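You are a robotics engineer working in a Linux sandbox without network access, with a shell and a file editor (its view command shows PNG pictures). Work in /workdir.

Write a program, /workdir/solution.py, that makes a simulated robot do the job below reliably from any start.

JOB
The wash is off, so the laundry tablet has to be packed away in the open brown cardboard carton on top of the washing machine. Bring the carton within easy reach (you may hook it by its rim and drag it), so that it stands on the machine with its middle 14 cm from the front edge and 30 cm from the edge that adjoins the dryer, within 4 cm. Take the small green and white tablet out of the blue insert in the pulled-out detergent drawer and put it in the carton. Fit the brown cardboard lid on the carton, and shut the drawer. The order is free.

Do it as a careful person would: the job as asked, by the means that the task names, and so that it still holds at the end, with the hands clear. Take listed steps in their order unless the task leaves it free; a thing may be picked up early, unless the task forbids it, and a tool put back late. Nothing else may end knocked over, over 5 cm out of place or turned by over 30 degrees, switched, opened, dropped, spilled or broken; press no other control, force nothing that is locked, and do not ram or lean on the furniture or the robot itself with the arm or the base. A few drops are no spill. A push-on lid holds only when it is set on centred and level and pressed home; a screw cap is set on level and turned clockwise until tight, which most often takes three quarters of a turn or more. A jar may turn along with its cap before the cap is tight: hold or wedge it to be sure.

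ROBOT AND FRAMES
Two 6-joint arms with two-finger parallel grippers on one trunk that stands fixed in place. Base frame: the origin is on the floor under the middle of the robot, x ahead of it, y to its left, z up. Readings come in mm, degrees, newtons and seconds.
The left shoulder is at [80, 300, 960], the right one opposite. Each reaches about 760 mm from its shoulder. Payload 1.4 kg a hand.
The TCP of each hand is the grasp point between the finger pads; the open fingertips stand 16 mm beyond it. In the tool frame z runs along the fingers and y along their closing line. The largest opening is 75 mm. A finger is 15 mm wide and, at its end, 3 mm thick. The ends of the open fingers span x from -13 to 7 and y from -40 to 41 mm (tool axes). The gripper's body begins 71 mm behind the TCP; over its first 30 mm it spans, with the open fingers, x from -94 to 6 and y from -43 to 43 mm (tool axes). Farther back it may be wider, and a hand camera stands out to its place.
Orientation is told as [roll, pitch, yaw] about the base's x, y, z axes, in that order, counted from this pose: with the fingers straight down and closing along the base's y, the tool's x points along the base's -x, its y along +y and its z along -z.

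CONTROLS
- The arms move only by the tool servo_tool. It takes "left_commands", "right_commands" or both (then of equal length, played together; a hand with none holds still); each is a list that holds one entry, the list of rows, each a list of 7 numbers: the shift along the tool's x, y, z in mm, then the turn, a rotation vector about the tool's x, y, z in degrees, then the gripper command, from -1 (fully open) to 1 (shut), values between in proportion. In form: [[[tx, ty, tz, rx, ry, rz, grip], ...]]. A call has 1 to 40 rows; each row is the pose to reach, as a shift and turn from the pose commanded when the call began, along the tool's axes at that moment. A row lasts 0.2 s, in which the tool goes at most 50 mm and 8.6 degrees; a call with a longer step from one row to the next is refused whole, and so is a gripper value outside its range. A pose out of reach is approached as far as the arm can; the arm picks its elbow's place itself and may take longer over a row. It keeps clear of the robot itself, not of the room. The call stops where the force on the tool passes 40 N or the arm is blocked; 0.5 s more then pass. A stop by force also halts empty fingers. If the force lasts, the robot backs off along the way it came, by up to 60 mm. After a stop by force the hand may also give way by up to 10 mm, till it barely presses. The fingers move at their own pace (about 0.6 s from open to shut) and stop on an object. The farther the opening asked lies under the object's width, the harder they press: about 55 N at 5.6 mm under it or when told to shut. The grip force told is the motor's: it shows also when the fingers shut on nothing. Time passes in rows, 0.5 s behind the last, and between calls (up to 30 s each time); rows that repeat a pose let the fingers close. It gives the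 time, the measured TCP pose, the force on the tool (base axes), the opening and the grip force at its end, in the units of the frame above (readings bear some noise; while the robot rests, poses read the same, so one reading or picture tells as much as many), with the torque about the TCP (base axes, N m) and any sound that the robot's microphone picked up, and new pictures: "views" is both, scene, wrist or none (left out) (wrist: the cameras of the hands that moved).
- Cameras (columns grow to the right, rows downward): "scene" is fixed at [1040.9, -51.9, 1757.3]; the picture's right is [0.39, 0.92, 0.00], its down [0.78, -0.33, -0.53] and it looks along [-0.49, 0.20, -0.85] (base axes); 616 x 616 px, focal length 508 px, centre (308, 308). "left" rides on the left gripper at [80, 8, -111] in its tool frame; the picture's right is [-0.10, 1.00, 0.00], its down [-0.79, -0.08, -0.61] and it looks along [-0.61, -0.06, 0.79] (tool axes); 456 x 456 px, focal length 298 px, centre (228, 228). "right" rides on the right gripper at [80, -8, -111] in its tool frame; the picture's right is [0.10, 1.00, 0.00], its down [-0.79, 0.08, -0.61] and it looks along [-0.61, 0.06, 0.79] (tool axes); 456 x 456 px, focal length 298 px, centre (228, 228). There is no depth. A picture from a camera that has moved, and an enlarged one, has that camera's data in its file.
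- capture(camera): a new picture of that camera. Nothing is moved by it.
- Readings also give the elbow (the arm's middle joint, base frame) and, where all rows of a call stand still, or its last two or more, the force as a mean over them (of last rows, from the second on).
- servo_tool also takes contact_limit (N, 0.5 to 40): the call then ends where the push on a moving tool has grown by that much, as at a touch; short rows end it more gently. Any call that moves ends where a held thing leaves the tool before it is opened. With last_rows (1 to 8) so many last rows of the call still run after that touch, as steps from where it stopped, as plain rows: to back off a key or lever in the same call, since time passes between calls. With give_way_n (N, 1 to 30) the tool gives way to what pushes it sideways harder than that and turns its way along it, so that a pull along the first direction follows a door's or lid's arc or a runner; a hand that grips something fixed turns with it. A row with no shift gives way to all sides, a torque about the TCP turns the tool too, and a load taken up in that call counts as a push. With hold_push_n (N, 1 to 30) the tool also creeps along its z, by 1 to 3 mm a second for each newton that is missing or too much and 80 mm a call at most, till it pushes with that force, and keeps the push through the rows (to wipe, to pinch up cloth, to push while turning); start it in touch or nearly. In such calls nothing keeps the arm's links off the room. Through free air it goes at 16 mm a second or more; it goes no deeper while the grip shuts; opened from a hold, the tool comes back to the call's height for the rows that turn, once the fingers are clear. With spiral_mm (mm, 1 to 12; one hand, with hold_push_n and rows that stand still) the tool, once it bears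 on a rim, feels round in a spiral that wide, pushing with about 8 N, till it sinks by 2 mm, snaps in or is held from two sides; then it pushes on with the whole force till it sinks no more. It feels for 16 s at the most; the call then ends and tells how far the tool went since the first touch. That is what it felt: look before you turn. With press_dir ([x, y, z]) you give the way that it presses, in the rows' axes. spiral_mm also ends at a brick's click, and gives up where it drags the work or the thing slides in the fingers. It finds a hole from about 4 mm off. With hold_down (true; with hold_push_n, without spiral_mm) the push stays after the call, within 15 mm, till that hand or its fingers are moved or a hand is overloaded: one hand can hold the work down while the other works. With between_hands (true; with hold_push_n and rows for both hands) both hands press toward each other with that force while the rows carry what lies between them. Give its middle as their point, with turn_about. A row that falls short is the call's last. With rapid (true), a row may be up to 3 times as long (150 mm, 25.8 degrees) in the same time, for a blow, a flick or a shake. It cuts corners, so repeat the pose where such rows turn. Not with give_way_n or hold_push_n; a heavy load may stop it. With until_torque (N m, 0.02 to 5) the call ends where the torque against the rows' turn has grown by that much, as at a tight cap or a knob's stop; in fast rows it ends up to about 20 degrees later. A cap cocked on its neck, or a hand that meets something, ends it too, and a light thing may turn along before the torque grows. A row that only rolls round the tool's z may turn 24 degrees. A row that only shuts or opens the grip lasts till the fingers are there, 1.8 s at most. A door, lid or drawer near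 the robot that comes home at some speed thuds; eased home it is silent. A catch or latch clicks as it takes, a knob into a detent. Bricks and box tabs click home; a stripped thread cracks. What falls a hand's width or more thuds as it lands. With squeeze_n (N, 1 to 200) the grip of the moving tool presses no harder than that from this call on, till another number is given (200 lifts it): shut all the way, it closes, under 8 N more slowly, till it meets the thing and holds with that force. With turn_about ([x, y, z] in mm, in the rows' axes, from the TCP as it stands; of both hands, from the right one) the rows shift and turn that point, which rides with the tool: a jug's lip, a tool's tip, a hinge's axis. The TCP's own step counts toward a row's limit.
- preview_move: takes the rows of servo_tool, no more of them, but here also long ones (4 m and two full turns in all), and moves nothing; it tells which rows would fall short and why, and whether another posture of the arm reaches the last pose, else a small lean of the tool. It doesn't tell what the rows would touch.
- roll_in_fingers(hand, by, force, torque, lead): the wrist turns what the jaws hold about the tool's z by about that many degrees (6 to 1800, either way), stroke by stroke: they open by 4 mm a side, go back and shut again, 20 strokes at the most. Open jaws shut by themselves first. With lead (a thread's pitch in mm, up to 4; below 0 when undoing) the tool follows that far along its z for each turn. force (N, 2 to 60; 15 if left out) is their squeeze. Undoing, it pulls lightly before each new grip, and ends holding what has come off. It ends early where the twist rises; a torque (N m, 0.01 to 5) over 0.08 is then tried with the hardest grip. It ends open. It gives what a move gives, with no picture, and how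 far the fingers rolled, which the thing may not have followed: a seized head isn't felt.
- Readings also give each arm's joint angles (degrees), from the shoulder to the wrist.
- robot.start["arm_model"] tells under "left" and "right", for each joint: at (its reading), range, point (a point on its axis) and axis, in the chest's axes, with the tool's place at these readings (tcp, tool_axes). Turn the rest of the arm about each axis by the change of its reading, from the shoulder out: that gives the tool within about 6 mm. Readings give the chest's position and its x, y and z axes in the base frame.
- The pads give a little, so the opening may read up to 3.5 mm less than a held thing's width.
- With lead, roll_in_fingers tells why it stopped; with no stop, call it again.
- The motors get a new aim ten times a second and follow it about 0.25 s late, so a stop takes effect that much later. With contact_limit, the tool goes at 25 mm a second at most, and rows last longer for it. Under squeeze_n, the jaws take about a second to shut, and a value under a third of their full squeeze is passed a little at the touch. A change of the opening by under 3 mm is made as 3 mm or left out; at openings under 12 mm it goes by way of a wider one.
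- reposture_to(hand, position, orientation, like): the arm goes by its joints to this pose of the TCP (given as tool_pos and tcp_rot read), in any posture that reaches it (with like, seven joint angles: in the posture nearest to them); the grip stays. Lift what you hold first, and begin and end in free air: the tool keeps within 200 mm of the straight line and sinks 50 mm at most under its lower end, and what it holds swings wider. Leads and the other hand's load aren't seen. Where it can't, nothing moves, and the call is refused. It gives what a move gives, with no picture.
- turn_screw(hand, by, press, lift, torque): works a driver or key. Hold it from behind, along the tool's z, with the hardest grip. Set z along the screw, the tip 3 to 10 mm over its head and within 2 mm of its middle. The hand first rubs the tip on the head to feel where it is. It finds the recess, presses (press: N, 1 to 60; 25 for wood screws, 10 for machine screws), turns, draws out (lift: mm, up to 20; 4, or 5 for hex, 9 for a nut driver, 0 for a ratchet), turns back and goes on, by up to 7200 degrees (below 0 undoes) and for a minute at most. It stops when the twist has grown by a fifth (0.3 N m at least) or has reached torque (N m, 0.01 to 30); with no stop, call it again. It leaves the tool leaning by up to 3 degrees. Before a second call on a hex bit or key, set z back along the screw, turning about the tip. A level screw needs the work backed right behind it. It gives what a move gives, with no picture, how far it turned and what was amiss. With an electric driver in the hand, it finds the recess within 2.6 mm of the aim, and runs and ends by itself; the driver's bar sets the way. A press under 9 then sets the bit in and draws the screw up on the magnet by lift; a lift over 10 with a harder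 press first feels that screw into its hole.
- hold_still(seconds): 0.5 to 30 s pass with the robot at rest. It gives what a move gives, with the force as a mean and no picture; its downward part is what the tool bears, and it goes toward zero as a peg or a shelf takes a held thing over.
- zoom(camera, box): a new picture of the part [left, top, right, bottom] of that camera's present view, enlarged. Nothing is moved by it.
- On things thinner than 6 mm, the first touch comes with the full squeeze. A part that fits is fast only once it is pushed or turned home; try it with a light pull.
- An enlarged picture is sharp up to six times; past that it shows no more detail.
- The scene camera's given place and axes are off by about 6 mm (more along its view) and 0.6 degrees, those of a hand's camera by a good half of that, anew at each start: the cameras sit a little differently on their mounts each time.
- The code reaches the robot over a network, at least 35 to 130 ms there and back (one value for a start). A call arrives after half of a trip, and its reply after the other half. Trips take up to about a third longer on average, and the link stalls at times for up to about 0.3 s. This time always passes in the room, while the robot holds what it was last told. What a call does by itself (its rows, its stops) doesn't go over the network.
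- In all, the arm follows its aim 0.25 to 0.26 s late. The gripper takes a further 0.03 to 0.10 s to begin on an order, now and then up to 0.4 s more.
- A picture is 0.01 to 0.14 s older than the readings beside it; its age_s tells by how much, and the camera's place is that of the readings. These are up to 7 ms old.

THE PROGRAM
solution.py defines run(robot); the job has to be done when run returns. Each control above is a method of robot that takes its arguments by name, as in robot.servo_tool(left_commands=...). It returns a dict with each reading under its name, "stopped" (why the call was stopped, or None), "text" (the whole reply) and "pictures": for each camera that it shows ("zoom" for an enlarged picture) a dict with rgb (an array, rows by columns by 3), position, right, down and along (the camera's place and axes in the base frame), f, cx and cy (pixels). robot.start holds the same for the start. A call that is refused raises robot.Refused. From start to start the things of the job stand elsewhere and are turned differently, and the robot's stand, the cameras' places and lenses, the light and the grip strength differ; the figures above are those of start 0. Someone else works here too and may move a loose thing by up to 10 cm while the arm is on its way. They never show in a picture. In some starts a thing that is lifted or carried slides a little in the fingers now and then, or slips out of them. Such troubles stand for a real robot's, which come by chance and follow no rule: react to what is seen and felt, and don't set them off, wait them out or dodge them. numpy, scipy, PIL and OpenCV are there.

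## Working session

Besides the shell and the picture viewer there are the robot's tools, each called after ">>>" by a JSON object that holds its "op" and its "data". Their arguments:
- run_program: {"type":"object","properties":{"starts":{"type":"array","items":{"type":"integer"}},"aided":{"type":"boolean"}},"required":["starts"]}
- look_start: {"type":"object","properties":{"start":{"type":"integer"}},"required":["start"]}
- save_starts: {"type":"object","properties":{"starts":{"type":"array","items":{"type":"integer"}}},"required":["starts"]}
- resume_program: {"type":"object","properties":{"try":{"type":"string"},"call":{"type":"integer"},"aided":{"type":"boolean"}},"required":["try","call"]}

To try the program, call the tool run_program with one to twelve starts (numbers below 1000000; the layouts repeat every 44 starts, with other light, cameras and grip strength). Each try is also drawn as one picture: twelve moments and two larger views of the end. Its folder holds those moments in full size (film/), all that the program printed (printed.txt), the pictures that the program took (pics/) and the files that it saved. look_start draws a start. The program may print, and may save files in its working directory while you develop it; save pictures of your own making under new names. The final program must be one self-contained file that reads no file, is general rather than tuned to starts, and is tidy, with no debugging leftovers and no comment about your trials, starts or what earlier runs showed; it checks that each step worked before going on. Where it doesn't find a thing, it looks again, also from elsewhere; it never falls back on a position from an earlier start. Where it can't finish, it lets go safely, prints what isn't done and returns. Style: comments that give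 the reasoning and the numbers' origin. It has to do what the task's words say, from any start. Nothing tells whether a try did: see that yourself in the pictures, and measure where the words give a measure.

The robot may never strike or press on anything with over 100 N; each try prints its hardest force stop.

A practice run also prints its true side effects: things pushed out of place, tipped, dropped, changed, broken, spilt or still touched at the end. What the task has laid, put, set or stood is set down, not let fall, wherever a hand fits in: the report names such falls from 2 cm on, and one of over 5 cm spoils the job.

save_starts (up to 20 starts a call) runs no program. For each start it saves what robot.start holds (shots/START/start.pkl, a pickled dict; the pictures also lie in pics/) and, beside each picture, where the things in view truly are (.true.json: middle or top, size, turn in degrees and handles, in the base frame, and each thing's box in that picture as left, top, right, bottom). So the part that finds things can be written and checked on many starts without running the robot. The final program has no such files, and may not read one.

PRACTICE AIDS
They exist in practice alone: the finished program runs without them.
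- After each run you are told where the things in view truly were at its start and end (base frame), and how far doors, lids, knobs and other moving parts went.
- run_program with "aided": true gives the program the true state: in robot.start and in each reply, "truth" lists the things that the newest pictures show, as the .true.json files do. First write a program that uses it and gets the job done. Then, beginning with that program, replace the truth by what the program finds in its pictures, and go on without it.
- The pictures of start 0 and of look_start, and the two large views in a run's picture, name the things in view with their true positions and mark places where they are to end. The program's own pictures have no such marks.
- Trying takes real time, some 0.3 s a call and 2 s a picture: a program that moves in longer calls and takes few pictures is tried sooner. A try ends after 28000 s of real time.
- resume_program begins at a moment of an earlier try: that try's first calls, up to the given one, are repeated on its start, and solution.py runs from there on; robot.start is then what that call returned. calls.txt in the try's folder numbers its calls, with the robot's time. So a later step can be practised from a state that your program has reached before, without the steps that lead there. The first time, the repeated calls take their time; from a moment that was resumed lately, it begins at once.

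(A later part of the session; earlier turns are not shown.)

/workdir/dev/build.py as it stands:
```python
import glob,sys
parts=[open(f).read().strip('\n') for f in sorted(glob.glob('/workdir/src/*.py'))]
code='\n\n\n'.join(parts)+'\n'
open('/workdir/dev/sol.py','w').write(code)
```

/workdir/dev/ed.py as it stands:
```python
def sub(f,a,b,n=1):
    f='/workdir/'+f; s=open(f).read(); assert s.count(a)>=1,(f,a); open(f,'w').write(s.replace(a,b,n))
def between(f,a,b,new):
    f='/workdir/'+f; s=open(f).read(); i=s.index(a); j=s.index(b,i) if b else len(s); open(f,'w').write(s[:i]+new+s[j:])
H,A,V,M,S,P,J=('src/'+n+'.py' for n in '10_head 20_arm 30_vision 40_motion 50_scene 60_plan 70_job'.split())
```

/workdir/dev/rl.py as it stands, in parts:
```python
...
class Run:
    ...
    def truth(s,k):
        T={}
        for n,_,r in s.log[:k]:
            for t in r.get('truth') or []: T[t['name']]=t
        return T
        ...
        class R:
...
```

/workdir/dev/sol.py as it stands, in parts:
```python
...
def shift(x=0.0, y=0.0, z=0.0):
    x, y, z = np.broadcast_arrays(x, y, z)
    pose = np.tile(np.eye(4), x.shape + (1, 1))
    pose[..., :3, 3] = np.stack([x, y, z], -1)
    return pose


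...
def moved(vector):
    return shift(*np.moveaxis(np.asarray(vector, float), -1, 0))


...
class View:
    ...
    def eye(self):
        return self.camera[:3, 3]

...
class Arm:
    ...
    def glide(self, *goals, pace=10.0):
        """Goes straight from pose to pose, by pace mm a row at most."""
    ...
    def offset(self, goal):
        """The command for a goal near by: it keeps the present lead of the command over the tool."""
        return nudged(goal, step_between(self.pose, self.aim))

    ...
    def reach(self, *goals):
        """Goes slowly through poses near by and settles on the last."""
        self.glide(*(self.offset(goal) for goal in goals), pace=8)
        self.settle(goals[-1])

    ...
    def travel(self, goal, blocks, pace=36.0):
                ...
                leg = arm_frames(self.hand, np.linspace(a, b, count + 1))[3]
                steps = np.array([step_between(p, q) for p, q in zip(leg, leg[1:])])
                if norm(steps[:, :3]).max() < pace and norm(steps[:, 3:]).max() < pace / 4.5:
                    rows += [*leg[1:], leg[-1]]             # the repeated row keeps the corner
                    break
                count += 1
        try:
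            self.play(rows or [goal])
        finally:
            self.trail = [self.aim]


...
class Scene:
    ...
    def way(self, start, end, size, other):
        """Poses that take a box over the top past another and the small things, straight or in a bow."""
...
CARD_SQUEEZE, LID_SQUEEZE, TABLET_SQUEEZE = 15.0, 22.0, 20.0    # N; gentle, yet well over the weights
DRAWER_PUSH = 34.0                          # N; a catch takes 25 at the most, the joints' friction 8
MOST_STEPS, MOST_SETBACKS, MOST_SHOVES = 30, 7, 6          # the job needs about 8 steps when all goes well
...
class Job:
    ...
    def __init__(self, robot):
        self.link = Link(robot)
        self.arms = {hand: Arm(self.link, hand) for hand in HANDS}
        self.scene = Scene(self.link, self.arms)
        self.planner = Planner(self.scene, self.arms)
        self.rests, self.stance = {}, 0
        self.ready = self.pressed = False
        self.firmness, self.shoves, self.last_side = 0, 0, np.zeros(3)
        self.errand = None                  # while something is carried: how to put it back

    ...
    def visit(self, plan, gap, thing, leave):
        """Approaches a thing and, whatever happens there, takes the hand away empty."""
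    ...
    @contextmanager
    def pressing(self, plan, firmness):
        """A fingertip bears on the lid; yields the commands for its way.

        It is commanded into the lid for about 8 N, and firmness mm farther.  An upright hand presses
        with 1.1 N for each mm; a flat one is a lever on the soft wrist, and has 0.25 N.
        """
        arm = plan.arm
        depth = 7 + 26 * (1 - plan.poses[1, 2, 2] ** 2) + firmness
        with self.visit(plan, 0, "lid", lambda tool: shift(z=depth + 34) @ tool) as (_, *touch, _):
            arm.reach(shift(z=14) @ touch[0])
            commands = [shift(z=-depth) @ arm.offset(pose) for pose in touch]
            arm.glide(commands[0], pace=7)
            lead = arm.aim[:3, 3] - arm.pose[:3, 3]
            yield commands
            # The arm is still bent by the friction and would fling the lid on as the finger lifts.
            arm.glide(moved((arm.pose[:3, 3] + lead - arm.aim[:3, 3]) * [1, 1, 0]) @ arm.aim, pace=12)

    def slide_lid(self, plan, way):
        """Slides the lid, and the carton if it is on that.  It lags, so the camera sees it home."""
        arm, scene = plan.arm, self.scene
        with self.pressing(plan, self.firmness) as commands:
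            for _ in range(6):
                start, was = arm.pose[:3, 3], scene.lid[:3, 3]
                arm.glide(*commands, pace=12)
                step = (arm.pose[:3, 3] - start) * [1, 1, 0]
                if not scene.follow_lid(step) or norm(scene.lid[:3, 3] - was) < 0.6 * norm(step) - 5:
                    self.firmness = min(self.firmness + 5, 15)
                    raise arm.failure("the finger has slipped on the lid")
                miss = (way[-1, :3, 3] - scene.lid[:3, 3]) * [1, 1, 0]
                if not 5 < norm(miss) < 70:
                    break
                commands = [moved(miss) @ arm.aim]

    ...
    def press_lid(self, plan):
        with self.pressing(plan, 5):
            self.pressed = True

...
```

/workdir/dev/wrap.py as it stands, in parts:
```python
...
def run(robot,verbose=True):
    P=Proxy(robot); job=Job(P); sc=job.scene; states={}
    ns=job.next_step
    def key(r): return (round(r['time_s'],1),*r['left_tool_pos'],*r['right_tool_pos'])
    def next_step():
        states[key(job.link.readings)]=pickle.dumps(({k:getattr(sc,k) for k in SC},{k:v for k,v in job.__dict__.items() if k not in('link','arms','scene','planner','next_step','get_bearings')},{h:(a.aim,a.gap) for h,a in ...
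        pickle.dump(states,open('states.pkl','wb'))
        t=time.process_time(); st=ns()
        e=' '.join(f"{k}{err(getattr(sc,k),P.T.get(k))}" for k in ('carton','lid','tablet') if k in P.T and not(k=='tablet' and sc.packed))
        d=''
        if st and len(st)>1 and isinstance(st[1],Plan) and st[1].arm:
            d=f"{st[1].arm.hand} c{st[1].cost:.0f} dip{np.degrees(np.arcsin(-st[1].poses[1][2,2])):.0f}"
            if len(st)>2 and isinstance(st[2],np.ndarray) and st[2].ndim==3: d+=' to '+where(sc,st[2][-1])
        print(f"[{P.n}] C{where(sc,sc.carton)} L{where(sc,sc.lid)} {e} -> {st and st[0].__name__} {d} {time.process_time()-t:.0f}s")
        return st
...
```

>>> {"op": "run_program", "data": {"starts": [3,38,5,21], "aided": true}}

```text
start 3: the program ran to its end; ended at 231 s after 170 calls; force stops 0; side effects: none; picture: runs/026_start3/film.png
truly, at the start (base frame, mm): keepsake box middle [672.0, 358.0, 898.0], turned 8.0 degrees; washing machine top top [590.0, 260.0, 850.0], turned -90.0 degrees; laundry tablet middle [404.0, -58.0, 754.0], turned -90.0 degrees; keepsake box lid middle [392.0, 199.0, 862.0], turned 73.0 degrees; washing machine detergent drawer middle [404.0, -83.0, 763.0], slid to 170.0 (shut 0.0, open 170.0); detergent insert middle [404.0, -58.0, 766.0], turned 0.0 degrees; washing machine programme dial middle [582.0, 19.0, 779.0], turned to 0.0 degrees (shut 0.0, open 300.0)
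truly, at the end (base frame, mm): keepsake box middle [598.0, 198.0, 898.0], turned 7.0 degrees; keepsake box lid middle [598.0, 198.0, 936.0], turned 7.0 degrees; washing machine detergent drawer middle [404.0, 87.0, 763.0], slid to -0.0 (shut 0.0, open 170.0)
truly, parts that move: washing machine detergent drawer slides from 0 (shut) to 170 (open) mm: 170 at the start, -0 to 170 on the way, -0 at the end; washing machine programme dial turns from 0 (shut) to 300 (open) degrees: 0 at the start, 0 to 0 on the way, 0 at the end; washing machine door turns from 0 (shut) to 125 (open) degrees: 0 at the start, 0 to 0 on the way, 0 at the end; washing machine start key slides from 0 (shut) to 2 (open) mm: -0 at the start, -0 to -0 on the way, -0 at the end; washing machine power key slides from 0 (shut) to 2 (open) mm: -0 at the start, -0 to -0 on the way, -0 at the end
[10] C(267,419,8) L(-14,259,73) carton[-1.1, 3.4, 0.0, 0.2] lid[-2.3, 2.3, 0.5, -0.0] tablet[0.7, -1.2, 0.0, -1.0] -> pack_tablet left c10 dip76 0s
fix insert 0.7 [  3. -20.   2.]
tablet off [-1.1  0.3  0. ] True
fix carton 0.79 [10. -2. 12.]
[39] C(267,419,8) L(-14,258,73) carton[-1.2, 3.3, 0.0, 0.1] lid[-2.2, 2.2, 0.5, 0.0] -> shut_drawer right c6 dip30 0s
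fix drawer 0.87 [-8. -5.  3.]
drawer -9.4 [ -6.  -18.2  10.5]
[63] C(267,419,8) L(-14,258,73) carton[-1.3, 3.4, 0.0, 0.1] lid[-2.2, 2.2, 0.5, 0.0] -> slide_lid left c0 dip78 to (-37,430,73) 1s
fix lid 0.98 [  8. -11.  -4.]
[89] C(267,419,8) L(-33,434,73) carton[-1.3, 3.4, 0.0, 0.1] lid[-2.2, 4.6, 0.5, 0.2] -> drag_carton left c2 dip45 to (175,241,8) 1s
fix carton 1.0 [ 9.  2. 11.]
[109] C(177,242,8) L(-32,433,73) carton[-0.6, 1.6, 0.0, -0.0] lid[-1.4, 3.4, 0.5, 0.3] -> put_lid_on right c24 dip12 1s
fix lid 0.98 [-15.   6.  12.]
held change [ 6.1  6.5 10.9 -1.5 -0.7  2.2]
[138] C(176,255,6) L(146,253,6) carton[-0.3, -0.4, 0.0, 0.2] lid[-0.3, -1.0, -1.0, -0.1] -> nudge_lid right c0 dip4 0s
fix lid 0.8 [-6. -8. -3.]
stroke 38 [-10.   0.  48.] 7.0
[155] C(184,257,7) L(186,256,7) carton[-0.6, 0.5, 0.0, -0.4] lid[0.3, -1.7, -0.0, -0.6] -> press_lid left c3 dip52 0s
fix lid 1.0 [ 6. -5.  7.]
[170] C(194,255,7) L(195,254,7) carton[-0.9, -0.3, 0.0, -0.4] lid[0.2, -1.7, 0.0, -0.5] -> None  0s
Done.

start 38: the program ran to its end; ended at 330 s after 238 calls; force stops 0; side effects: none; picture: runs/026_start38/film.png
truly, at the start (base frame, mm): keepsake box middle [766.0, 364.0, 898.0], turned 11.0 degrees; washing machine top top [640.0, 210.0, 850.0], turned -90.0 degrees; laundry tablet middle [454.0, -108.0, 754.0], turned -90.0 degrees; keepsake box lid middle [460.0, 246.0, 862.0], turned -6.0 degrees; washing machine detergent drawer middle [454.0, -133.0, 763.0], slid to 170.0 (shut 0.0, open 170.0); detergent insert middle [454.0, -108.0, 766.0], turned 0.0 degrees; washing machine programme dial middle [632.0, -31.0, 779.0], turned to 0.0 degrees (shut 0.0, open 300.0)
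truly, at the end (base frame, mm): keepsake box middle [633.0, 138.0, 898.0], turned 114.0 degrees; keepsake box lid middle [634.0, 138.0, 936.0], turned -66.0 degrees; washing machine detergent drawer middle [454.0, 37.0, 763.0], slid to -0.0 (shut 0.0, open 170.0)
truly, parts that move: washing machine detergent drawer slides from 0 (shut) to 170 (open) mm: 170 at the start, -0 to 170 on the way, -0 at the end; washing machine programme dial turns from 0 (shut) to 300 (open) degrees: 0 at the start, 0 to 0 on the way, 0 at the end; washing machine start key slides from 0 (shut) to 2 (open) mm: -0 at the start, -0 to -0 on the way, -0 at the end; washing machine power key slides from 0 (shut) to 2 (open) mm: -0 at the start, -0 to -0 on the way, -0 at the end; washing machine door turns from 0 (shut) to 125 (open) degrees: 0 at the start, 0 to 0 on the way, 0 at the end
[10] C(311,474,10) L(1,356,-6) carton[0.5, 2.8, 0.0, -0.6] lid[-2.9, 3.1, 0.5, 0.5] tablet[2.1, -0.6, 0.0, -0.0] -> drag_carton left c5 dip33 to (209,289,52) 0s
fix carton 0.82 [  1.  -2. -11.]
[29] C(216,291,54) L(0,356,-6) carton[1.0, 0.9, 0.0, -0.3] lid[-4.0, 3.4, 0.5, 0.4] tablet[2.3, -0.5, 0.0, 0.3] -> drag_carton left c2 dip45 to (166,210,54) 0s
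fix carton 0.93 [-2.  2. -7.]
[48] C(166,209,54) L(4,354,-6) carton[1.1, 0.8, 0.0, -0.3] lid[-0.7, 1.5, 0.5, 0.4] tablet[2.3, -0.5, 0.0, 0.1] -> pack_tablet left c16 dip58 0s
fix insert 0.83 [-3.  8.  2.]
tablet off [-1.1 -0.3  0. ] True
Setback: the carton has been moved too far to put the tablet in
[72] C(236,233,53) L(4,355,-5) carton[1.5, 0.3, 0.0, 0.0] lid[0.3, 1.7, 0.5, 0.6] tablet[2.9, -0.7, 0.0, 0.6] -> drag_carton left c2 dip39 to (166,210,53) 0s
fix carton 0.83 [-3.  3. -7.]
[92] C(166,211,55) L(4,354,-6) carton[0.7, 0.0, 0.0, -0.3] lid[-0.6, 1.5, 0.5, 0.4] tablet[2.8, -0.6, 0.0, 0.2] -> pack_tablet left c19 dip58 0s
fix insert 0.82 [-3.  9.  2.]
tablet off [ 2.3 -0.4  0. ] False
fix carton 0.93 [ 2.  9. -5.]
[119] C(166,211,54) L(3,354,-6) carton[1.3, -0.1, 0.0, -0.5] lid[-0.7, 1.5, 0.5, 0.4] -> shut_drawer right c6 dip30 0s
fix drawer 0.92 [-4. -2. -1.]
drawer -0.8 [-10.5 -20.4   5.6]
[144] C(166,211,55) L(4,354,-6) carton[0.9, 0.0, 0.0, -0.3] lid[-0.7, 1.4, 0.5, 0.4] -> slide_lid left c1 dip78 to (-67,400,-6) 1s
fix lid 1.0 [-3.  1. -1.]
[162] C(166,211,55) L(-64,401,-5) carton[0.6, 0.2, 0.0, -0.3] lid[0.1, 2.2, 0.5, 0.6] -> drag_carton left c2 dip39 to (166,242,-65) 1s
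fix carton 0.72 [-4.  3. -8.]
[183] C(167,241,-64) L(-65,401,-6) carton[-1.6, 2.6, 0.0, -0.3] lid[-1.5, 2.5, 0.5, 0.2] -> put_lid_on right c5 dip12 1s
fix lid 1.0 [  6.   1. -22.]
held change [-15.6 -12.7 -10.5  -0.1   5.8   1.2]
[208] C(167,244,-66) L(143,231,-67) carton[0.3, 1.5, 0.0, -0.4] lid[4.1, -1.0, 0.4, 0.4] -> nudge_lid right c0 dip4 0s
fix lid 1.0 [  3.  -3. -17.]
stroke 36 [-2. 19. 47.] 10.5
[223] C(173,247,-66) L(174,247,-67) carton[-0.1, 1.2, 0.0, -0.0] lid[0.5, 0.3, -1.3, -0.5] -> press_lid left c6 dip52 0s
fix lid 1.0 [-4. -1. -7.]
[238] C(177,246,-66) L(182,244,-66) carton[-0.4, 1.0, 0.0, 0.2] lid[3.5, -1.0, 0.6, 0.2] -> None  0s
Done.

start 5: the program ran to its end; ended at 271 s after 196 calls; force stops 0; side effects: none; picture: runs/026_start5/film.png
truly, at the start (base frame, mm): keepsake box middle [740.0, -496.0, 898.0], turned -141.0 degrees; washing machine top top [686.0, -318.0, 850.0], turned 135.0 degrees; laundry tablet middle [593.0, 38.0, 754.0], turned 135.0 degrees; keepsake box lid middle [874.0, -246.0, 862.0], turned 175.0 degrees; washing machine detergent drawer middle [575.0, 56.0, 763.0], slid to 170.0 (shut 0.0, open 170.0); tumble dryer programme dial middle [170.0, -464.0, 779.0], turned to 0.0 degrees (shut 0.0, open 210.0); laundry soap bar middle [493.0, -436.0, 864.0], turned 135.0 degrees; washing machine power key middle [350.0, -325.0, 775.0], slid to -0.0 (shut 0.0, open 2.0); detergent insert middle [593.0, 38.0, 766.0], turned -135.0 degrees; washing machine start key middle [389.0, -286.0, 775.0], slid to -0.0 (shut 0.0, open 2.0); tumble dryer cord middle [569.0, -769.0, 781.0]; tumble dryer door middle [74.0, -550.0, 510.0], turned to 0.0 degrees (shut 0.0, open 125.0); tumble dryer plug middle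 [583.0, -781.0, 1080.0], turned -135.0 degrees; washing machine cord middle [648.0, -703.0, 777.0]
truly, at the end (base frame, mm): keepsake box middle [649.0, -268.0, 898.0], turned -168.0 degrees; keepsake box lid middle [649.0, -268.0, 936.0], turned -168.0 degrees; washing machine detergent drawer middle [695.0, -64.0, 763.0], slid to -0.0 (shut 0.0, open 170.0); washing machine power key middle [350.0, -325.0, 775.0], slid to -0.0 (shut 0.0, open 2.0); washing machine start key middle [389.0, -286.0, 775.0], slid to -0.0 (shut 0.0, open 2.0); laundry soap bar middle [493.0, -436.0, 864.0], turned 135.0 degrees; tumble dryer programme dial middle [170.0, -464.0, 779.0], turned to 0.0 degrees (shut 0.0, open 210.0); washing machine programme dial middle [521.0, -142.0, 779.0], turned to 0.0 degrees (shut 0.0, open 300.0)
truly, parts that move: washing machine detergent drawer slides from 0 (shut) to 170 (open) mm: 170 at the start, -0 to 170 on the way, -0 at the end; tumble dryer programme dial turns from 0 (shut) to 210 (open) degrees: 0 at the start, 0 to 0 on the way, 0 at the end; washing machine power key slides from 0 (shut) to 2 (open) mm: -0 at the start, -0 to -0 on the way, -0 at the end; washing machine start key slides from 0 (shut) to 2 (open) mm: -0 at the start, -0 to -0 on the way, -0 at the end; tumble dryer door turns from 0 (shut) to 125 (open) degrees: 0 at the start, 0 to 0 on the way, 0 at the end; tumble dryer start key slides from 0 (shut) to 2 (open) mm: -0 at the start, -0 to -0 on the way, -0 at the end; washing machine programme dial turns from 0 (shut) to 300 (open) degrees: 0 at the start, 0 to 0 on the way, 0 at the end; washing machine door turns from 0 (shut) to 125 (open) degrees: 0 at the start, 0 to 0 on the way, 0 at the end
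[10] C(274,485,-6) L(-1,400,-50) carton[0.1, -5.1, 0.0, 0.1] lid[0.3, -1.6, 0.5, 0.2] tablet[-1.1, 0.3, 0.0, -0.0] -> slide_lid right c31 dip31 to (-40,190,-50) 0s
fix lid 1.0 [ 3. 10. -1.]
Setback: the finger has slipped on the lid
[29] C(273,485,-6) L(-30,216,-64) carton[0.2, -5.1, 0.0, 0.1] lid[-0.4, -1.3, 0.5, -0.3] tablet[-1.2, 0.3, 0.0, -0.4] -> slide_lid right c15 dip40 to (-20,170,-64) 0s
fix lid 1.0 [ 2. 10. -0.]
[47] C(273,485,-6) L(-19,171,-66) carton[0.1, -5.0, 0.0, 0.1] lid[-0.7, -1.0, 0.5, -0.3] tablet[-1.1, 0.3, 0.0, 0.1] -> drag_carton right c3 dip27 to (190,229,-6) 0s
fix carton 0.95 [ 2. 10.  4.]
[69] C(189,228,-5) L(-19,171,-66) carton[-0.5, -3.8, 0.0, -0.1] lid[-0.8, -1.0, 0.5, -0.3] tablet[-1.2, 0.3, 0.0, -0.3] -> pack_tablet right c20 dip46 0s
fix insert 0.82 [8. 8. 2.]
tablet off None False
fix carton 0.93 [ 5. -3.  2.]
[96] C(189,228,-5) L(-20,171,-67) carton[-0.6, -3.0, 0.0, -0.1] lid[-0.3, -1.0, 0.5, 0.4] -> shut_drawer left c3 dip10 0s
fix drawer 0.79 [-7.  0.  7.]
drawer -5.6 [-17.   15.3   7.9]
[119] C(189,228,-5) L(-20,171,-67) carton[-0.6, -2.9, 0.0, -0.2] lid[-0.3, -1.0, 0.5, 0.4] -> drag_carton right c1 dip57 to (190,229,-35) 1s
fix carton 0.99 [ 7.  8. -3.]
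[142] C(190,231,-35) L(-20,171,-67) carton[-0.2, -2.2, 0.0, -0.4] lid[-0.3, -0.9, 0.5, 0.4] -> put_lid_on left c8 dip12 1s
fix lid 1.0 [ 7. -8.  5.]
held change [ 4.2 -6.7 -6.7  4.7  0.1  0.4]
[167] C(188,246,-34) L(213,229,-34) carton[-0.3, -1.7, 0.0, 0.0] lid[-0.1, -0.5, 0.6, 0.0] -> nudge_lid right c1 dip12 0s
fix lid 1.0 [ 4. -2. -6.]
stroke 38 [-12.   2.  52.] 7.0
[183] C(183,249,-34) L(182,251,-33) carton[-0.4, -1.2, 0.0, 0.3] lid[-0.4, -1.4, -1.6, 0.8] -> press_lid right c5 dip52 0s
fix lid 1.0 [ 5. -1. -3.]
[196] C(175,255,-33) L(175,257,-33) carton[-1.2, -0.8, 0.0, -0.3] lid[0.2, -2.5, -2.0, -0.0] -> None  0s
Done.

start 21: the program ran to its end; ended at 266 s after 178 calls; force stops 0; side effects: none; picture: runs/026_start21/film.png
truly, at the start (base frame, mm): keepsake box middle [389.0, 895.0, 898.0], turned 133.0 degrees; washing machine top top [375.0, 672.0, 850.0], turned -45.0 degrees; laundry tablet middle [468.0, 315.0, 754.0], turned -45.0 degrees; keepsake box lid middle [281.0, 613.0, 862.0], turned -15.0 degrees; washing machine detergent drawer middle [486.0, 297.0, 763.0], slid to 170.0 (shut 0.0, open 170.0); detergent insert middle [468.0, 315.0, 766.0], turned 45.0 degrees; washing machine programme dial middle [540.0, 496.0, 779.0], turned to 0.0 degrees (shut 0.0, open 300.0); washing machine door middle [549.0, 494.0, 510.0], turned to 0.0 degrees (shut 0.0, open 125.0); washing machine start key middle [672.0, 640.0, 775.0], slid to -0.0 (shut 0.0, open 2.0)
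truly, at the end (base frame, mm): keepsake box middle [445.0, 618.0, 898.0], turned -165.0 degrees; keepsake box lid middle [446.0, 617.0, 936.0], turned 15.0 degrees; washing machine detergent drawer middle [366.0, 418.0, 763.0], slid to -0.0 (shut 0.0, open 170.0)
truly, parts that move: washing machine detergent drawer slides from 0 (shut) to 170 (open) mm: 170 at the start, -0 to 170 on the way, -0 at the end; washing machine programme dial turns from 0 (shut) to 300 (open) degrees: 0 at the start, 0 to 0 on the way, 0 at the end; washing machine door turns from 0 (shut) to 125 (open) degrees: 0 at the start, 0 to 0 on the way, 0 at the end; washing machine start key slides from 0 (shut) to 2 (open) mm: -0 at the start, -0 to -0 on the way, -0 at the end; washing machine power key slides from 0 (shut) to 2 (open) mm: -0 at the start, -0 to -0 on the way, -0 at the end
[10] C(354,468,88) L(78,343,-60) carton[-4.1, 4.5, 0.0, 0.1] lid[-2.1, 2.2, 0.5, 0.3] tablet[1.5, 2.7, 0.0, 0.5] -> drag_carton left c2 dip33 to (261,431,88) 0s
fix carton 0.95 [ 7. -2.  8.]
[31] C(261,427,88) L(78,343,-60) carton[-4.4, 3.6, 0.0, 0.3] lid[-1.5, 2.1, 0.5, 0.3] tablet[1.4, 2.7, 0.0, 0.5] -> pack_tablet left c9 dip88 0s
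fix insert 0.82 [ 0. -1.  0.]
tablet off [-2.5 -1.2  0. ] True
fix carton 0.81 [-1. -1.  7.]
[56] C(261,427,88) L(78,343,-60) carton[-4.5, 3.6, 0.0, 0.3] lid[-1.3, 2.1, 0.5, 0.3] -> shut_drawer right c12 dip0 0s
fix drawer 0.9 [3. 5. 2.]
drawer -7.8 [  6.7 -21.3   2.9]
[91] C(261,427,88) L(78,343,-60) carton[-4.5, 3.6, 0.0, 0.3] lid[-1.5, 2.1, 0.5, 0.3] -> slide_lid left c0 dip78 to (10,144,-60) 0s
fix lid 1.0 [-5. -1.  4.]
[109] C(261,427,88) L(12,141,-64) carton[-4.5, 3.6, 0.0, 0.3] lid[0.2, 2.3, 0.5, 0.0] -> drag_carton left c10 dip27 to (175,239,-32) 0s
fix carton 1.0 [10. -5. 12.]
[129] C(175,238,-32) L(12,142,-64) carton[-2.8, 3.4, 0.0, 0.2] lid[-0.4, 2.3, 0.5, 0.0] -> put_lid_on left c24 dip12 0s
fix lid 0.97 [-4. -3. -0.]
held change [ 7.6  6.9  1.4  0.1  1.5 -2.7]
[152] C(188,226,-31) L(174,196,-31) carton[-0.8, 2.1, 0.0, -0.2] lid[2.1, 2.1, -0.1, 0.8] -> nudge_lid left c4 dip12 0s
fix lid 0.74 [ 6.  6. -1.]
[166] C(189,229,-31) L(189,226,-31) carton[-1.5, 2.6, 0.0, 0.3] lid[0.3, 2.7, 0.2, 0.2] -> press_lid left c3 dip65 0s
fix lid 1.0 [-2.  5.  5.]
[178] C(198,230,-31) L(197,228,-31) carton[-0.8, 2.6, 0.0, -0.3] lid[-1.2, 2.0, -0.9, -0.3] -> None  0s
Done.
```

```bash
cd /workdir/dev; cat > e1.py <<'EOF'
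from ed import *
between(J,'    def pressing(self','            lead = arm.aim','''    def pressing(self, plan, force):
        """A fingertip bears on the lid with about that force; yields the commands for its way."""
        arm, up, along = plan.arm, np.eye(3)[2], plan.poses[1, :3, 2]
        # The arm gives way by 0.9 mm for each newton, and the soft wrist by 3 more across the fingers.
        give = force * (0.9 * up + 3.0 * (up - along[2] * along))
        with self.visit(plan, 0, "lid", lambda tool: moved(give + 34 * up) @ tool) as (_, *touch, _):
            arm.reach(shift(z=14) @ touch[0])
            commands = [moved(-give) @ arm.offset(pose) for pose in touch]
            arm.glide(commands[0], pace=7)
''')
sub(J,'self.firmness, self.shoves, self.last_side = 0, 0, np.zeros(3)','self.slide_push, self.shoves, self.last_side = SLIDE_PUSH, 0, np.zeros(3)')
sub(J,'self.pressing(plan, self.firmness)','self.pressing(plan, self.slide_push)')
sub(J,'self.firmness = min(self.firmness + 5, 15)','self.slide_push = min(self.slide_push + 2, HOME_PUSH)')
sub(J,'self.pressing(plan, 5)','self.pressing(plan, HOME_PUSH)')
sub(J,'DRAWER_PUSH = 34.0 ','SLIDE_PUSH, HOME_PUSH = 8.0, 12.0           # N; of a fingertip on the lid\nDRAWER_PUSH = 34.0 ')
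s=open('wrap.py').read()
s=s.replace('''        print(f"[{P.n}] C{where''','''        steps.append(f"{st[0].__name__.split('_')[0] if st else 'end'}{P.n}")
        note(f"[{P.n}] C{where''')
s=s.replace('''    ns=job.next_step
''','''    ns=job.next_step; steps=[]; notes=open('notes.txt','w')
    def note(*a):
        print(*a,file=notes,flush=True); print('#',*a,file=P.trace,flush=True)
        if str(a[0]).startswith(('Setback','Done','Not')): steps.append('<'+' '.join(map(str,a)).replace('Setback: ','')[:90]+'>')
    sol.print=note
''')
s=s.replace('''    finally:
''','''    finally:
        print(*steps)
''')
open('wrap.py','w').write(s)
EOF
python3 e1.py; python3 build.py; sed -n '/def pressing/,/def slide_lid/p' sol.py
cat > judge.py <<'EOF'
"distance of the carton from its goal, from a run's traces"
import sys,glob,re,numpy as np
from rl import Run
for d in sorted(glob.glob('/workdir/runs/'+sys.argv[1]+'_*')):
    r=Run(d.split('/')[-1]); T0=r.truth(4); T=r.truth(10**6)
    t=T0['laundry tablet']; a=np.radians(t['yaw']+90); R=np.array([[np.cos(a),-np.sin(a)],[np.sin(a),np.cos(a)]])
    c,l=T['keepsake box'],T['keepsake box lid']
    print(d.split('/')[-1],'off',(R.T@(np.array(c['centre'][:2])-t['centre'][:2])-[179,238]).round(),'lid',np.subtract(l['centre'],c['centre']),'lean',sum('leant' in x for x in r.lines),'meet',sum('would meet' in x for x in r.lines),'thud',sum('thud' in x for x in r.lines))
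EOF
OMP_NUM_THREADS=1 python3 judge.py 026
```

```text
    def pressing(self, plan, force):
        """A fingertip bears on the lid with about that force; yields the commands for its way."""
        arm, up, along = plan.arm, np.eye(3)[2], plan.poses[1, :3, 2]
        # The arm gives way by 0.9 mm for each newton, and the soft wrist by 3 more across the fingers.
        give = force * (0.9 * up + 3.0 * (up - along[2] * along))
        with self.visit(plan, 0, "lid", lambda tool: moved(give + 34 * up) @ tool) as (_, *touch, _):
            arm.reach(shift(z=14) @ touch[0])
            commands = [moved(-give) @ arm.offset(pose) for pose in touch]
            arm.glide(commands[0], pace=7)
            lead = arm.aim[:3, 3] - arm.pose[:3, 3]
            yield commands
            # The arm is still bent by the friction and would fling the lid on as the finger lifts.
            arm.glide(moved((arm.pose[:3, 3] + lead - arm.aim[:3, 3]) * [1, 1, 0]) @ arm.aim, pace=12)

    def slide_lid(self, plan, way):
026_start21 off [19. -7.] lid [ 1. -1. 38.] lean 0 meet 0 thud 0
026_start3 off [15. 18.] lid [ 0.  0. 38.] lean 0 meet 0 thud 1
026_start38 off [0. 8.] lid [ 1.  0. 38.] lean 0 meet 0 thud 1
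026_start5 off [-2. 18.] lid [ 0.  0. 38.] lean 0 meet 0 thud 1
```

>>> {"op": "run_program", "data": {"starts": [71,73,59,53,85,46,60,62,77,68], "aided": true}}

```text
start 71: the program ran to its end; ended at 106 s after 100 calls; force stops 0; side effects: none; picture: runs/027_start71/film.png
truly, at the start (base frame, mm): keepsake box middle [317.0, 736.0, 898.0], turned 117.0 degrees; washing machine top top [375.0, 672.0, 850.0], turned -45.0 degrees; laundry tablet middle [468.0, 315.0, 754.0], turned -45.0 degrees; keepsake box lid middle [214.0, 539.0, 862.0], turned -54.0 degrees; washing machine detergent drawer middle [486.0, 297.0, 763.0], slid to 170.0 (shut 0.0, open 170.0)
truly, at the end (base frame, mm): keepsake box middle [317.0, 736.0, 898.0], turned 117.0 degrees; washing machine top top [375.0, 672.0, 850.0], turned -45.0 degrees; laundry tablet middle [328.0, 743.0, 862.0], turned -62.0 degrees; keepsake box lid middle [214.0, 539.0, 862.0], turned -54.0 degrees; washing machine detergent drawer middle [366.0, 418.0, 763.0], slid to -0.0 (shut 0.0, open 170.0)
truly, parts that move: washing machine detergent drawer slides from 0 (shut) to 170 (open) mm: 170 at the start, -0 to 170 on the way, -0 at the end; washing machine programme dial turns from 0 (shut) to 300 (open) degrees: 0 at the start, 0 to 0 on the way, 0 at the end; washing machine door turns from 0 (shut) to 125 (open) degrees: 0 at the start, 0 to 0 on the way, 0 at the end; washing machine start key slides from 0 (shut) to 2 (open) mm: -0 at the start, -0 to -0 on the way, -0 at the end; washing machine power key slides from 0 (shut) to 2 (open) mm: -0 at the start, -0 to -0 on the way, -0 at the end
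pack10 shut38 <no way is found to put the lid on> <no way is found to put the lid on> <no way is found to put the lid on> <no way is found to put the lid on> <no way is found to put the lid on> <no way is found to put the lid on> <no way is found to put the lid on> <Not done: the lid isn't home; the carton isn't in its place>

start 73: the program ran to its end; ended at 394 s after 299 calls; force stops 1, the hardest at 40 N; side effects: none; picture: runs/027_start73/film.png
truly, at the start (base frame, mm): keepsake box middle [316.0, 824.0, 898.0], turned -67.0 degrees; washing machine top top [375.0, 672.0, 850.0], turned -45.0 degrees; laundry tablet middle [468.0, 315.0, 754.0], turned -45.0 degrees; keepsake box lid middle [183.0, 644.0, 862.0], turned 148.0 degrees; washing machine detergent drawer middle [486.0, 297.0, 763.0], slid to 170.0 (shut 0.0, open 170.0); detergent insert middle [468.0, 315.0, 766.0], turned 45.0 degrees; washing machine programme dial middle [540.0, 496.0, 779.0], turned to 0.0 degrees (shut 0.0, open 300.0); washing machine door middle [549.0, 494.0, 510.0], turned to 0.0 degrees (shut 0.0, open 125.0); washing machine start key middle [672.0, 640.0, 775.0], slid to -0.0 (shut 0.0, open 2.0)
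truly, at the end (base frame, mm): keepsake box middle [419.0, 620.0, 898.0], turned 22.0 degrees; keepsake box lid middle [421.0, 620.0, 936.0], turned -158.0 degrees; washing machine detergent drawer middle [366.0, 418.0, 763.0], slid to -0.0 (shut 0.0, open 170.0); washing machine programme dial middle [540.0, 496.0, 779.0], turned to 0.0 degrees (shut 0.0, open 300.0)
truly, parts that move: washing machine detergent drawer slides from 0 (shut) to 170 (open) mm: 170 at the start, -0 to 170 on the way, -0 at the end; washing machine programme dial turns from 0 (shut) to 300 (open) degrees: 0 at the start, 0 to 0 on the way, 0 at the end; washing machine door turns from 0 (shut) to 125 (open) degrees: 0 at the start, 0 to 0 on the way, 0 at the end; washing machine start key slides from 0 (shut) to 2 (open) mm: -0 at the start, -0 to -0 on the way, -0 at the end; washing machine power key slides from 0 (shut) to 2 (open) mm: -0 at the start, -0 to -0 on the way, -0 at the end; tumble dryer programme dial turns from 0 (shut) to 210 (open) degrees: 0 at the start, 0 to 0 on the way, 0 at the end
pack10 shut35 slide63 drag83 <the carton has been moved> drag91 <something holds the hand back> drag102 drag119 put142 nudge165 nudge181 nudge203 slide220 nudge237 press250 <stopped in row 3 (left hand): the force on the tool passed its limit at 40 N (the readings> press262 slide275 end299 <Done.>

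start 59: the program ran to its end; ended at 404 s after 298 calls; force stops 0; side effects: none; picture: runs/027_start59/film.png
truly, at the start (base frame, mm): keepsake box middle [588.0, -461.0, 898.0], turned 132.0 degrees; washing machine top top [686.0, -318.0, 850.0], turned 135.0 degrees; laundry tablet middle [593.0, 38.0, 754.0], turned 135.0 degrees; keepsake box lid middle [718.0, -112.0, 862.0], turned 103.0 degrees; washing machine detergent drawer middle [575.0, 56.0, 763.0], slid to 170.0 (shut 0.0, open 170.0); tumble dryer programme dial middle [170.0, -464.0, 779.0], turned to 0.0 degrees (shut 0.0, open 210.0); laundry soap bar middle [403.0, -346.0, 864.0], turned 135.0 degrees; washing machine power key middle [350.0, -325.0, 775.0], slid to -0.0 (shut 0.0, open 2.0); detergent insert middle [593.0, 38.0, 766.0], turned -135.0 degrees; washing machine start key middle [389.0, -286.0, 775.0], slid to -0.0 (shut 0.0, open 2.0); tumble dryer door middle [74.0, -550.0, 510.0], turned to 0.0 degrees (shut 0.0, open 125.0)
truly, at the end (base frame, mm): keepsake box middle [633.0, -254.0, 898.0], turned 126.0 degrees; keepsake box lid middle [631.0, -254.0, 936.0], turned 126.0 degrees; washing machine detergent drawer middle [695.0, -64.0, 763.0], slid to 0.1 (shut 0.0, open 170.0); laundry soap bar middle [403.0, -346.0, 864.0], turned 135.0 degrees; washing machine power key middle [350.0, -325.0, 775.0], slid to -0.0 (shut 0.0, open 2.0); washing machine start key middle [389.0, -286.0, 775.0], slid to -0.0 (shut 0.0, open 2.0); washing machine programme dial middle [521.0, -142.0, 779.0], turned to 0.0 degrees (shut 0.0, open 300.0); tumble dryer programme dial middle [170.0, -464.0, 779.0], turned to 0.0 degrees (shut 0.0, open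 210.0)
truly, parts that move: washing machine detergent drawer slides from 0 (shut) to 170 (open) mm: 170 at the start, -0 to 170 on the way, 0.1 at the end; tumble dryer programme dial turns from 0 (shut) to 210 (open) degrees: 0 at the start, 0 to 0 on the way, 0 at the end; washing machine power key slides from 0 (shut) to 2 (open) mm: -0 at the start, -0 to -0 on the way, -0 at the end; washing machine start key slides from 0 (shut) to 2 (open) mm: -0 at the start, -0 to -0 on the way, -0 at the end; tumble dryer door turns from 0 (shut) to 125 (open) degrees: 0 at the start, 0 to 0 on the way, 0 at the end; washing machine programme dial turns from 0 (shut) to 300 (open) degrees: 0 at the start, 0 to 0 on the way, 0 at the end; washing machine door turns from 0 (shut) to 125 (open) degrees: 0 at the start, 0 to 0 on the way, 0 at the end
slide10 pack32 shut59 slide83 drag103 drag122 put140 <the carton has been moved too far to put the lid on> drag173 drag191 put211 nudge243 nudge265 press283 end298 <Done.>

start 53: the program ran to its end; ended at 388 s after 273 calls; force stops 0; side effects: none; picture: runs/027_start53/film.png
truly, at the start (base frame, mm): keepsake box middle [769.0, 377.0, 898.0], turned -8.0 degrees; laundry tablet middle [504.0, 42.0, 754.0], turned -90.0 degrees; keepsake box lid middle [476.0, 352.0, 862.0], turned 175.0 degrees; washing machine detergent drawer middle [504.0, 17.0, 763.0], slid to 170.0 (shut 0.0, open 170.0); detergent insert middle [504.0, 42.0, 766.0], turned 0.0 degrees; washing machine programme dial middle [682.0, 119.0, 779.0], turned to 0.0 degrees (shut 0.0, open 300.0)
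truly, at the end (base frame, mm): keepsake box middle [702.0, 275.0, 898.0], turned -10.0 degrees; washing machine top top [690.0, 360.0, 850.0], turned -90.0 degrees; keepsake box lid middle [464.0, 336.0, 862.0], turned -174.0 degrees; washing machine detergent drawer middle [504.0, 187.0, 763.0], slid to 0.0 (shut 0.0, open 170.0)
truly, parts that move: washing machine detergent drawer slides from 0 (shut) to 170 (open) mm: 170 at the start, -0 to 170 on the way, 0 at the end; washing machine programme dial turns from 0 (shut) to 300 (open) degrees: 0 at the start, 0 to 0 on the way, 0 at the end; washing machine start key slides from 0 (shut) to 2 (open) mm: -0 at the start, -0 to -0 on the way, -0 at the end; washing machine power key slides from 0 (shut) to 2 (open) mm: -0 at the start, -0 to -0 on the way, -0 at the end; washing machine door turns from 0 (shut) to 125 (open) degrees: 0 at the start, 0 to 0 on the way, 0 at the end
drag10 <something holds the hand back> drag25 <something holds the hand back> drag41 pack65 shut91 drag121 put141 <the carton has been moved too far to put the lid on> drag169 put188 <the right arm has no clear way> put213 <the right arm has no clear way> put237 <the carton has been moved too far to put the lid on> <the hand fell short> <Not done: the lid isn't home>

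start 85: the program ran to its end; ended at 333 s after 259 calls; force stops 0; side effects: none; picture: runs/027_start85/film.png
truly, at the start (base frame, mm): keepsake box middle [734.0, 314.0, 898.0], turned -97.0 degrees; washing machine top top [690.0, 210.0, 850.0], turned -90.0 degrees; laundry tablet middle [504.0, -108.0, 754.0], turned -90.0 degrees; keepsake box lid middle [523.0, 265.0, 862.0], turned -98.0 degrees; washing machine detergent drawer middle [504.0, -133.0, 763.0], slid to 170.0 (shut 0.0, open 170.0); detergent insert middle [504.0, -108.0, 766.0], turned 0.0 degrees; washing machine programme dial middle [682.0, -31.0, 779.0], turned to 0.0 degrees (shut 0.0, open 300.0)
truly, at the end (base frame, mm): keepsake box middle [694.0, 122.0, 898.0], turned -147.0 degrees; keepsake box lid middle [695.0, 121.0, 936.0], turned -147.0 degrees; washing machine detergent drawer middle [504.0, 37.0, 763.0], slid to -0.0 (shut 0.0, open 170.0)
truly, parts that move: washing machine detergent drawer slides from 0 (shut) to 170 (open) mm: 170 at the start, -0 to 170 on the way, -0 at the end; washing machine programme dial turns from 0 (shut) to 300 (open) degrees: 0 at the start, 0 to 0 on the way, 0 at the end; washing machine start key slides from 0 (shut) to 2 (open) mm: -0 at the start, -0 to -0 on the way, -0 at the end; washing machine power key slides from 0 (shut) to 2 (open) mm: -0 at the start, -0 to -0 on the way, -0 at the end; washing machine door turns from 0 (shut) to 125 (open) degrees: 0 at the start, 0 to 0 on the way, 0 at the end
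drag10 pack28 shut56 slide93 drag112 put135 <the carton has been moved too far to put the lid on> drag169 put190 nudge227 press243 end259 <Done.>

start 46: the program ran to its end; ended at 246 s after 178 calls; force stops 0; side effects: none; picture: runs/027_start46/film.png
truly, at the start (base frame, mm): keepsake box middle [775.0, 249.0, 898.0], turned 143.0 degrees; laundry tablet middle [554.0, -108.0, 754.0], turned -90.0 degrees; keepsake box lid middle [519.0, 307.0, 862.0], turned 105.0 degrees; washing machine detergent drawer middle [554.0, -133.0, 763.0], slid to 170.0 (shut 0.0, open 170.0); detergent insert middle [554.0, -108.0, 766.0], turned 0.0 degrees; washing machine programme dial middle [732.0, -31.0, 779.0], turned to 0.0 degrees (shut 0.0, open 300.0)
truly, at the end (base frame, mm): keepsake box middle [730.0, 129.0, 898.0], turned 114.0 degrees; washing machine top top [740.0, 210.0, 850.0], turned -90.0 degrees; keepsake box lid middle [731.0, 130.0, 936.0], turned 114.0 degrees; washing machine detergent drawer middle [554.0, 37.0, 763.0], slid to -0.0 (shut 0.0, open 170.0)
truly, parts that move: washing machine detergent drawer slides from 0 (shut) to 170 (open) mm: 170 at the start, -0 to 170 on the way, -0 at the end; washing machine programme dial turns from 0 (shut) to 300 (open) degrees: 0 at the start, 0 to 0 on the way, 0 at the end; washing machine start key slides from 0 (shut) to 2 (open) mm: -0 at the start, -0 to -0 on the way, -0 at the end; washing machine power key slides from 0 (shut) to 2 (open) mm: -0 at the start, -0 to -0 on the way, -0 at the end; washing machine drum turns from 0 (shut) to 360 (open) degrees: 0 at the start, 0 to 0 on the way, 0 at the end; washing machine door turns from 0 (shut) to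 125 (open) degrees: 0 at the start, 0 to 0 on the way, 0 at the end
drag10 pack35 shut62 slide87 drag105 put122 nudge148 press165 end178 <Done.>

start 60: the program ran to its end; ended at 243 s after 173 calls; force stops 0; side effects: none; picture: runs/027_start60/film.png
truly, at the start (base frame, mm): keepsake box middle [783.0, 331.0, 898.0], turned -178.0 degrees; washing machine top top [640.0, 210.0, 850.0], turned -90.0 degrees; laundry tablet middle [454.0, -108.0, 754.0], turned -90.0 degrees; keepsake box lid middle [467.0, 133.0, 862.0], turned -136.0 degrees; washing machine detergent drawer middle [454.0, -133.0, 763.0], slid to 170.0 (shut 0.0, open 170.0); detergent insert middle [454.0, -108.0, 766.0], turned 0.0 degrees; washing machine programme dial middle [632.0, -31.0, 779.0], turned to 0.0 degrees (shut 0.0, open 300.0)
truly, at the end (base frame, mm): keepsake box middle [636.0, 140.0, 898.0], turned 165.0 degrees; keepsake box lid middle [636.0, 141.0, 936.0], turned 165.0 degrees; washing machine detergent drawer middle [454.0, 37.0, 763.0], slid to 0.0 (shut 0.0, open 170.0)
truly, parts that move: washing machine detergent drawer slides from 0 (shut) to 170 (open) mm: 170 at the start, 0 to 170 on the way, 0 at the end; washing machine programme dial turns from 0 (shut) to 300 (open) degrees: 0 at the start, 0 to 0 on the way, 0 at the end; washing machine start key slides from 0 (shut) to 2 (open) mm: -0 at the start, -0 to -0 on the way, -0 at the end; washing machine power key slides from 0 (shut) to 2 (open) mm: -0 at the start, -0 to -0 on the way, -0 at the end; washing machine door turns from 0 (shut) to 125 (open) degrees: 0 at the start, 0 to 0 on the way, 0 at the end
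drag10 pack28 shut56 slide78 drag98 put117 nudge141 press156 end173 <Done.>

start 62: the program ran to its end; ended at 244 s after 186 calls; force stops 0; side effects: none; picture: runs/027_start62/film.png
truly, at the start (base frame, mm): keepsake box middle [660.0, 563.0, 898.0], turned 127.0 degrees; washing machine top top [590.0, 460.0, 850.0], turned -90.0 degrees; laundry tablet middle [404.0, 142.0, 754.0], turned -90.0 degrees; keepsake box lid middle [384.0, 515.0, 862.0], turned 84.0 degrees; washing machine detergent drawer middle [404.0, 117.0, 763.0], slid to 170.0 (shut 0.0, open 170.0)
truly, at the end (base frame, mm): keepsake box middle [589.0, 379.0, 898.0], turned 84.0 degrees; keepsake box lid middle [589.0, 380.0, 936.0], turned 84.0 degrees; washing machine detergent drawer middle [404.0, 287.0, 763.0], slid to 0.0 (shut 0.0, open 170.0); washing machine programme dial middle [582.0, 219.0, 779.0], turned to 0.0 degrees (shut 0.0, open 300.0)
truly, parts that move: washing machine detergent drawer slides from 0 (shut) to 170 (open) mm: 170 at the start, 0 to 170 on the way, 0 at the end; washing machine programme dial turns from 0 (shut) to 300 (open) degrees: 0 at the start, 0 to 0 on the way, 0 at the end; washing machine door turns from 0 (shut) to 125 (open) degrees: 0 at the start, 0 to 0 on the way, 0 at the end; washing machine start key slides from 0 (shut) to 2 (open) mm: -0 at the start, -0 to -0 on the way, -0 at the end
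drag10 pack33 shut62 drag83 slide107 put126 nudge154 press171 end186 <Done.>

start 77: the program ran to its end; ended at 510 s after 384 calls; force stops 0; side effects: none; picture: runs/027_start77/film.png
truly, at the start (base frame, mm): keepsake box middle [676.0, 278.0, 898.0], turned 102.0 degrees; washing machine top top [590.0, 260.0, 850.0], turned -90.0 degrees; laundry tablet middle [404.0, -58.0, 754.0], turned -90.0 degrees; keepsake box lid middle [479.0, 400.0, 862.0], turned -101.0 degrees; washing machine detergent drawer middle [404.0, -83.0, 763.0], slid to 170.0 (shut 0.0, open 170.0); detergent insert middle [404.0, -58.0, 766.0], turned 0.0 degrees; washing machine programme dial middle [582.0, 19.0, 779.0], turned to 0.0 degrees (shut 0.0, open 300.0)
truly, at the end (base frame, mm): keepsake box middle [599.0, 177.0, 898.0], turned 91.0 degrees; keepsake box lid middle [598.0, 176.0, 936.0], turned -89.0 degrees; washing machine detergent drawer middle [404.0, 87.0, 763.0], slid to -0.0 (shut 0.0, open 170.0)
truly, parts that move: washing machine detergent drawer slides from 0 (shut) to 170 (open) mm: 170 at the start, -0 to 170 on the way, -0 at the end; washing machine programme dial turns from 0 (shut) to 300 (open) degrees: 0 at the start, 0 to 0 on the way, 0 at the end; washing machine start key slides from 0 (shut) to 2 (open) mm: -0 at the start, -0 to -0 on the way, -0 at the end; washing machine power key slides from 0 (shut) to 2 (open) mm: -0 at the start, -0 to -0 on the way, -0 at the end; washing machine door turns from 0 (shut) to 125 (open) degrees: 0 at the start, 0 to 0 on the way, 0 at the end
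drag10 pack30 shut57 slide91 <the lid has been moved> slide98 put116 <the fingers missed> slide133 slide150 put167 <the hand fell short> slide184 put201 <the hand fell short> put219 <the hand fell short> drag237 slide254 put273 nudge303 nudge320 nudge336 press353 slide365 <the finger has slipped on the lid> end384 <Done.>

start 68: the program ran to its end; ended at 256 s after 191 calls; force stops 0; side effects: none; picture: runs/027_start68/film.png
truly, at the start (base frame, mm): keepsake box middle [717.0, 380.0, 898.0], turned 148.0 degrees; laundry tablet middle [454.0, -8.0, 754.0], turned -90.0 degrees; keepsake box lid middle [410.0, 389.0, 862.0], turned -90.0 degrees; washing machine detergent drawer middle [454.0, -33.0, 763.0], slid to 170.0 (shut 0.0, open 170.0); detergent insert middle [454.0, -8.0, 766.0], turned 0.0 degrees; washing machine programme dial middle [632.0, 69.0, 779.0], turned to 0.0 degrees (shut 0.0, open 300.0)
truly, at the end (base frame, mm): keepsake box middle [640.0, 235.0, 898.0], turned 90.0 degrees; keepsake box lid middle [641.0, 237.0, 936.0], turned -90.0 degrees; washing machine detergent drawer middle [454.0, 137.0, 763.0], slid to -0.0 (shut 0.0, open 170.0)
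truly, parts that move: washing machine detergent drawer slides from 0 (shut) to 170 (open) mm: 170 at the start, -0 to 170 on the way, -0 at the end; washing machine programme dial turns from 0 (shut) to 300 (open) degrees: 0 at the start, 0 to 0 on the way, 0 at the end; washing machine start key slides from 0 (shut) to 2 (open) mm: -0 at the start, -0 to -0 on the way, -0 at the end; washing machine power key slides from 0 (shut) to 2 (open) mm: -0 at the start, -0 to -0 on the way, -0 at the end; washing machine door turns from 0 (shut) to 125 (open) degrees: 0 at the start, 0 to 0 on the way, 0 at the end
drag10 pack29 shut60 drag96 slide115 put133 nudge160 press176 end191 <Done.>
```

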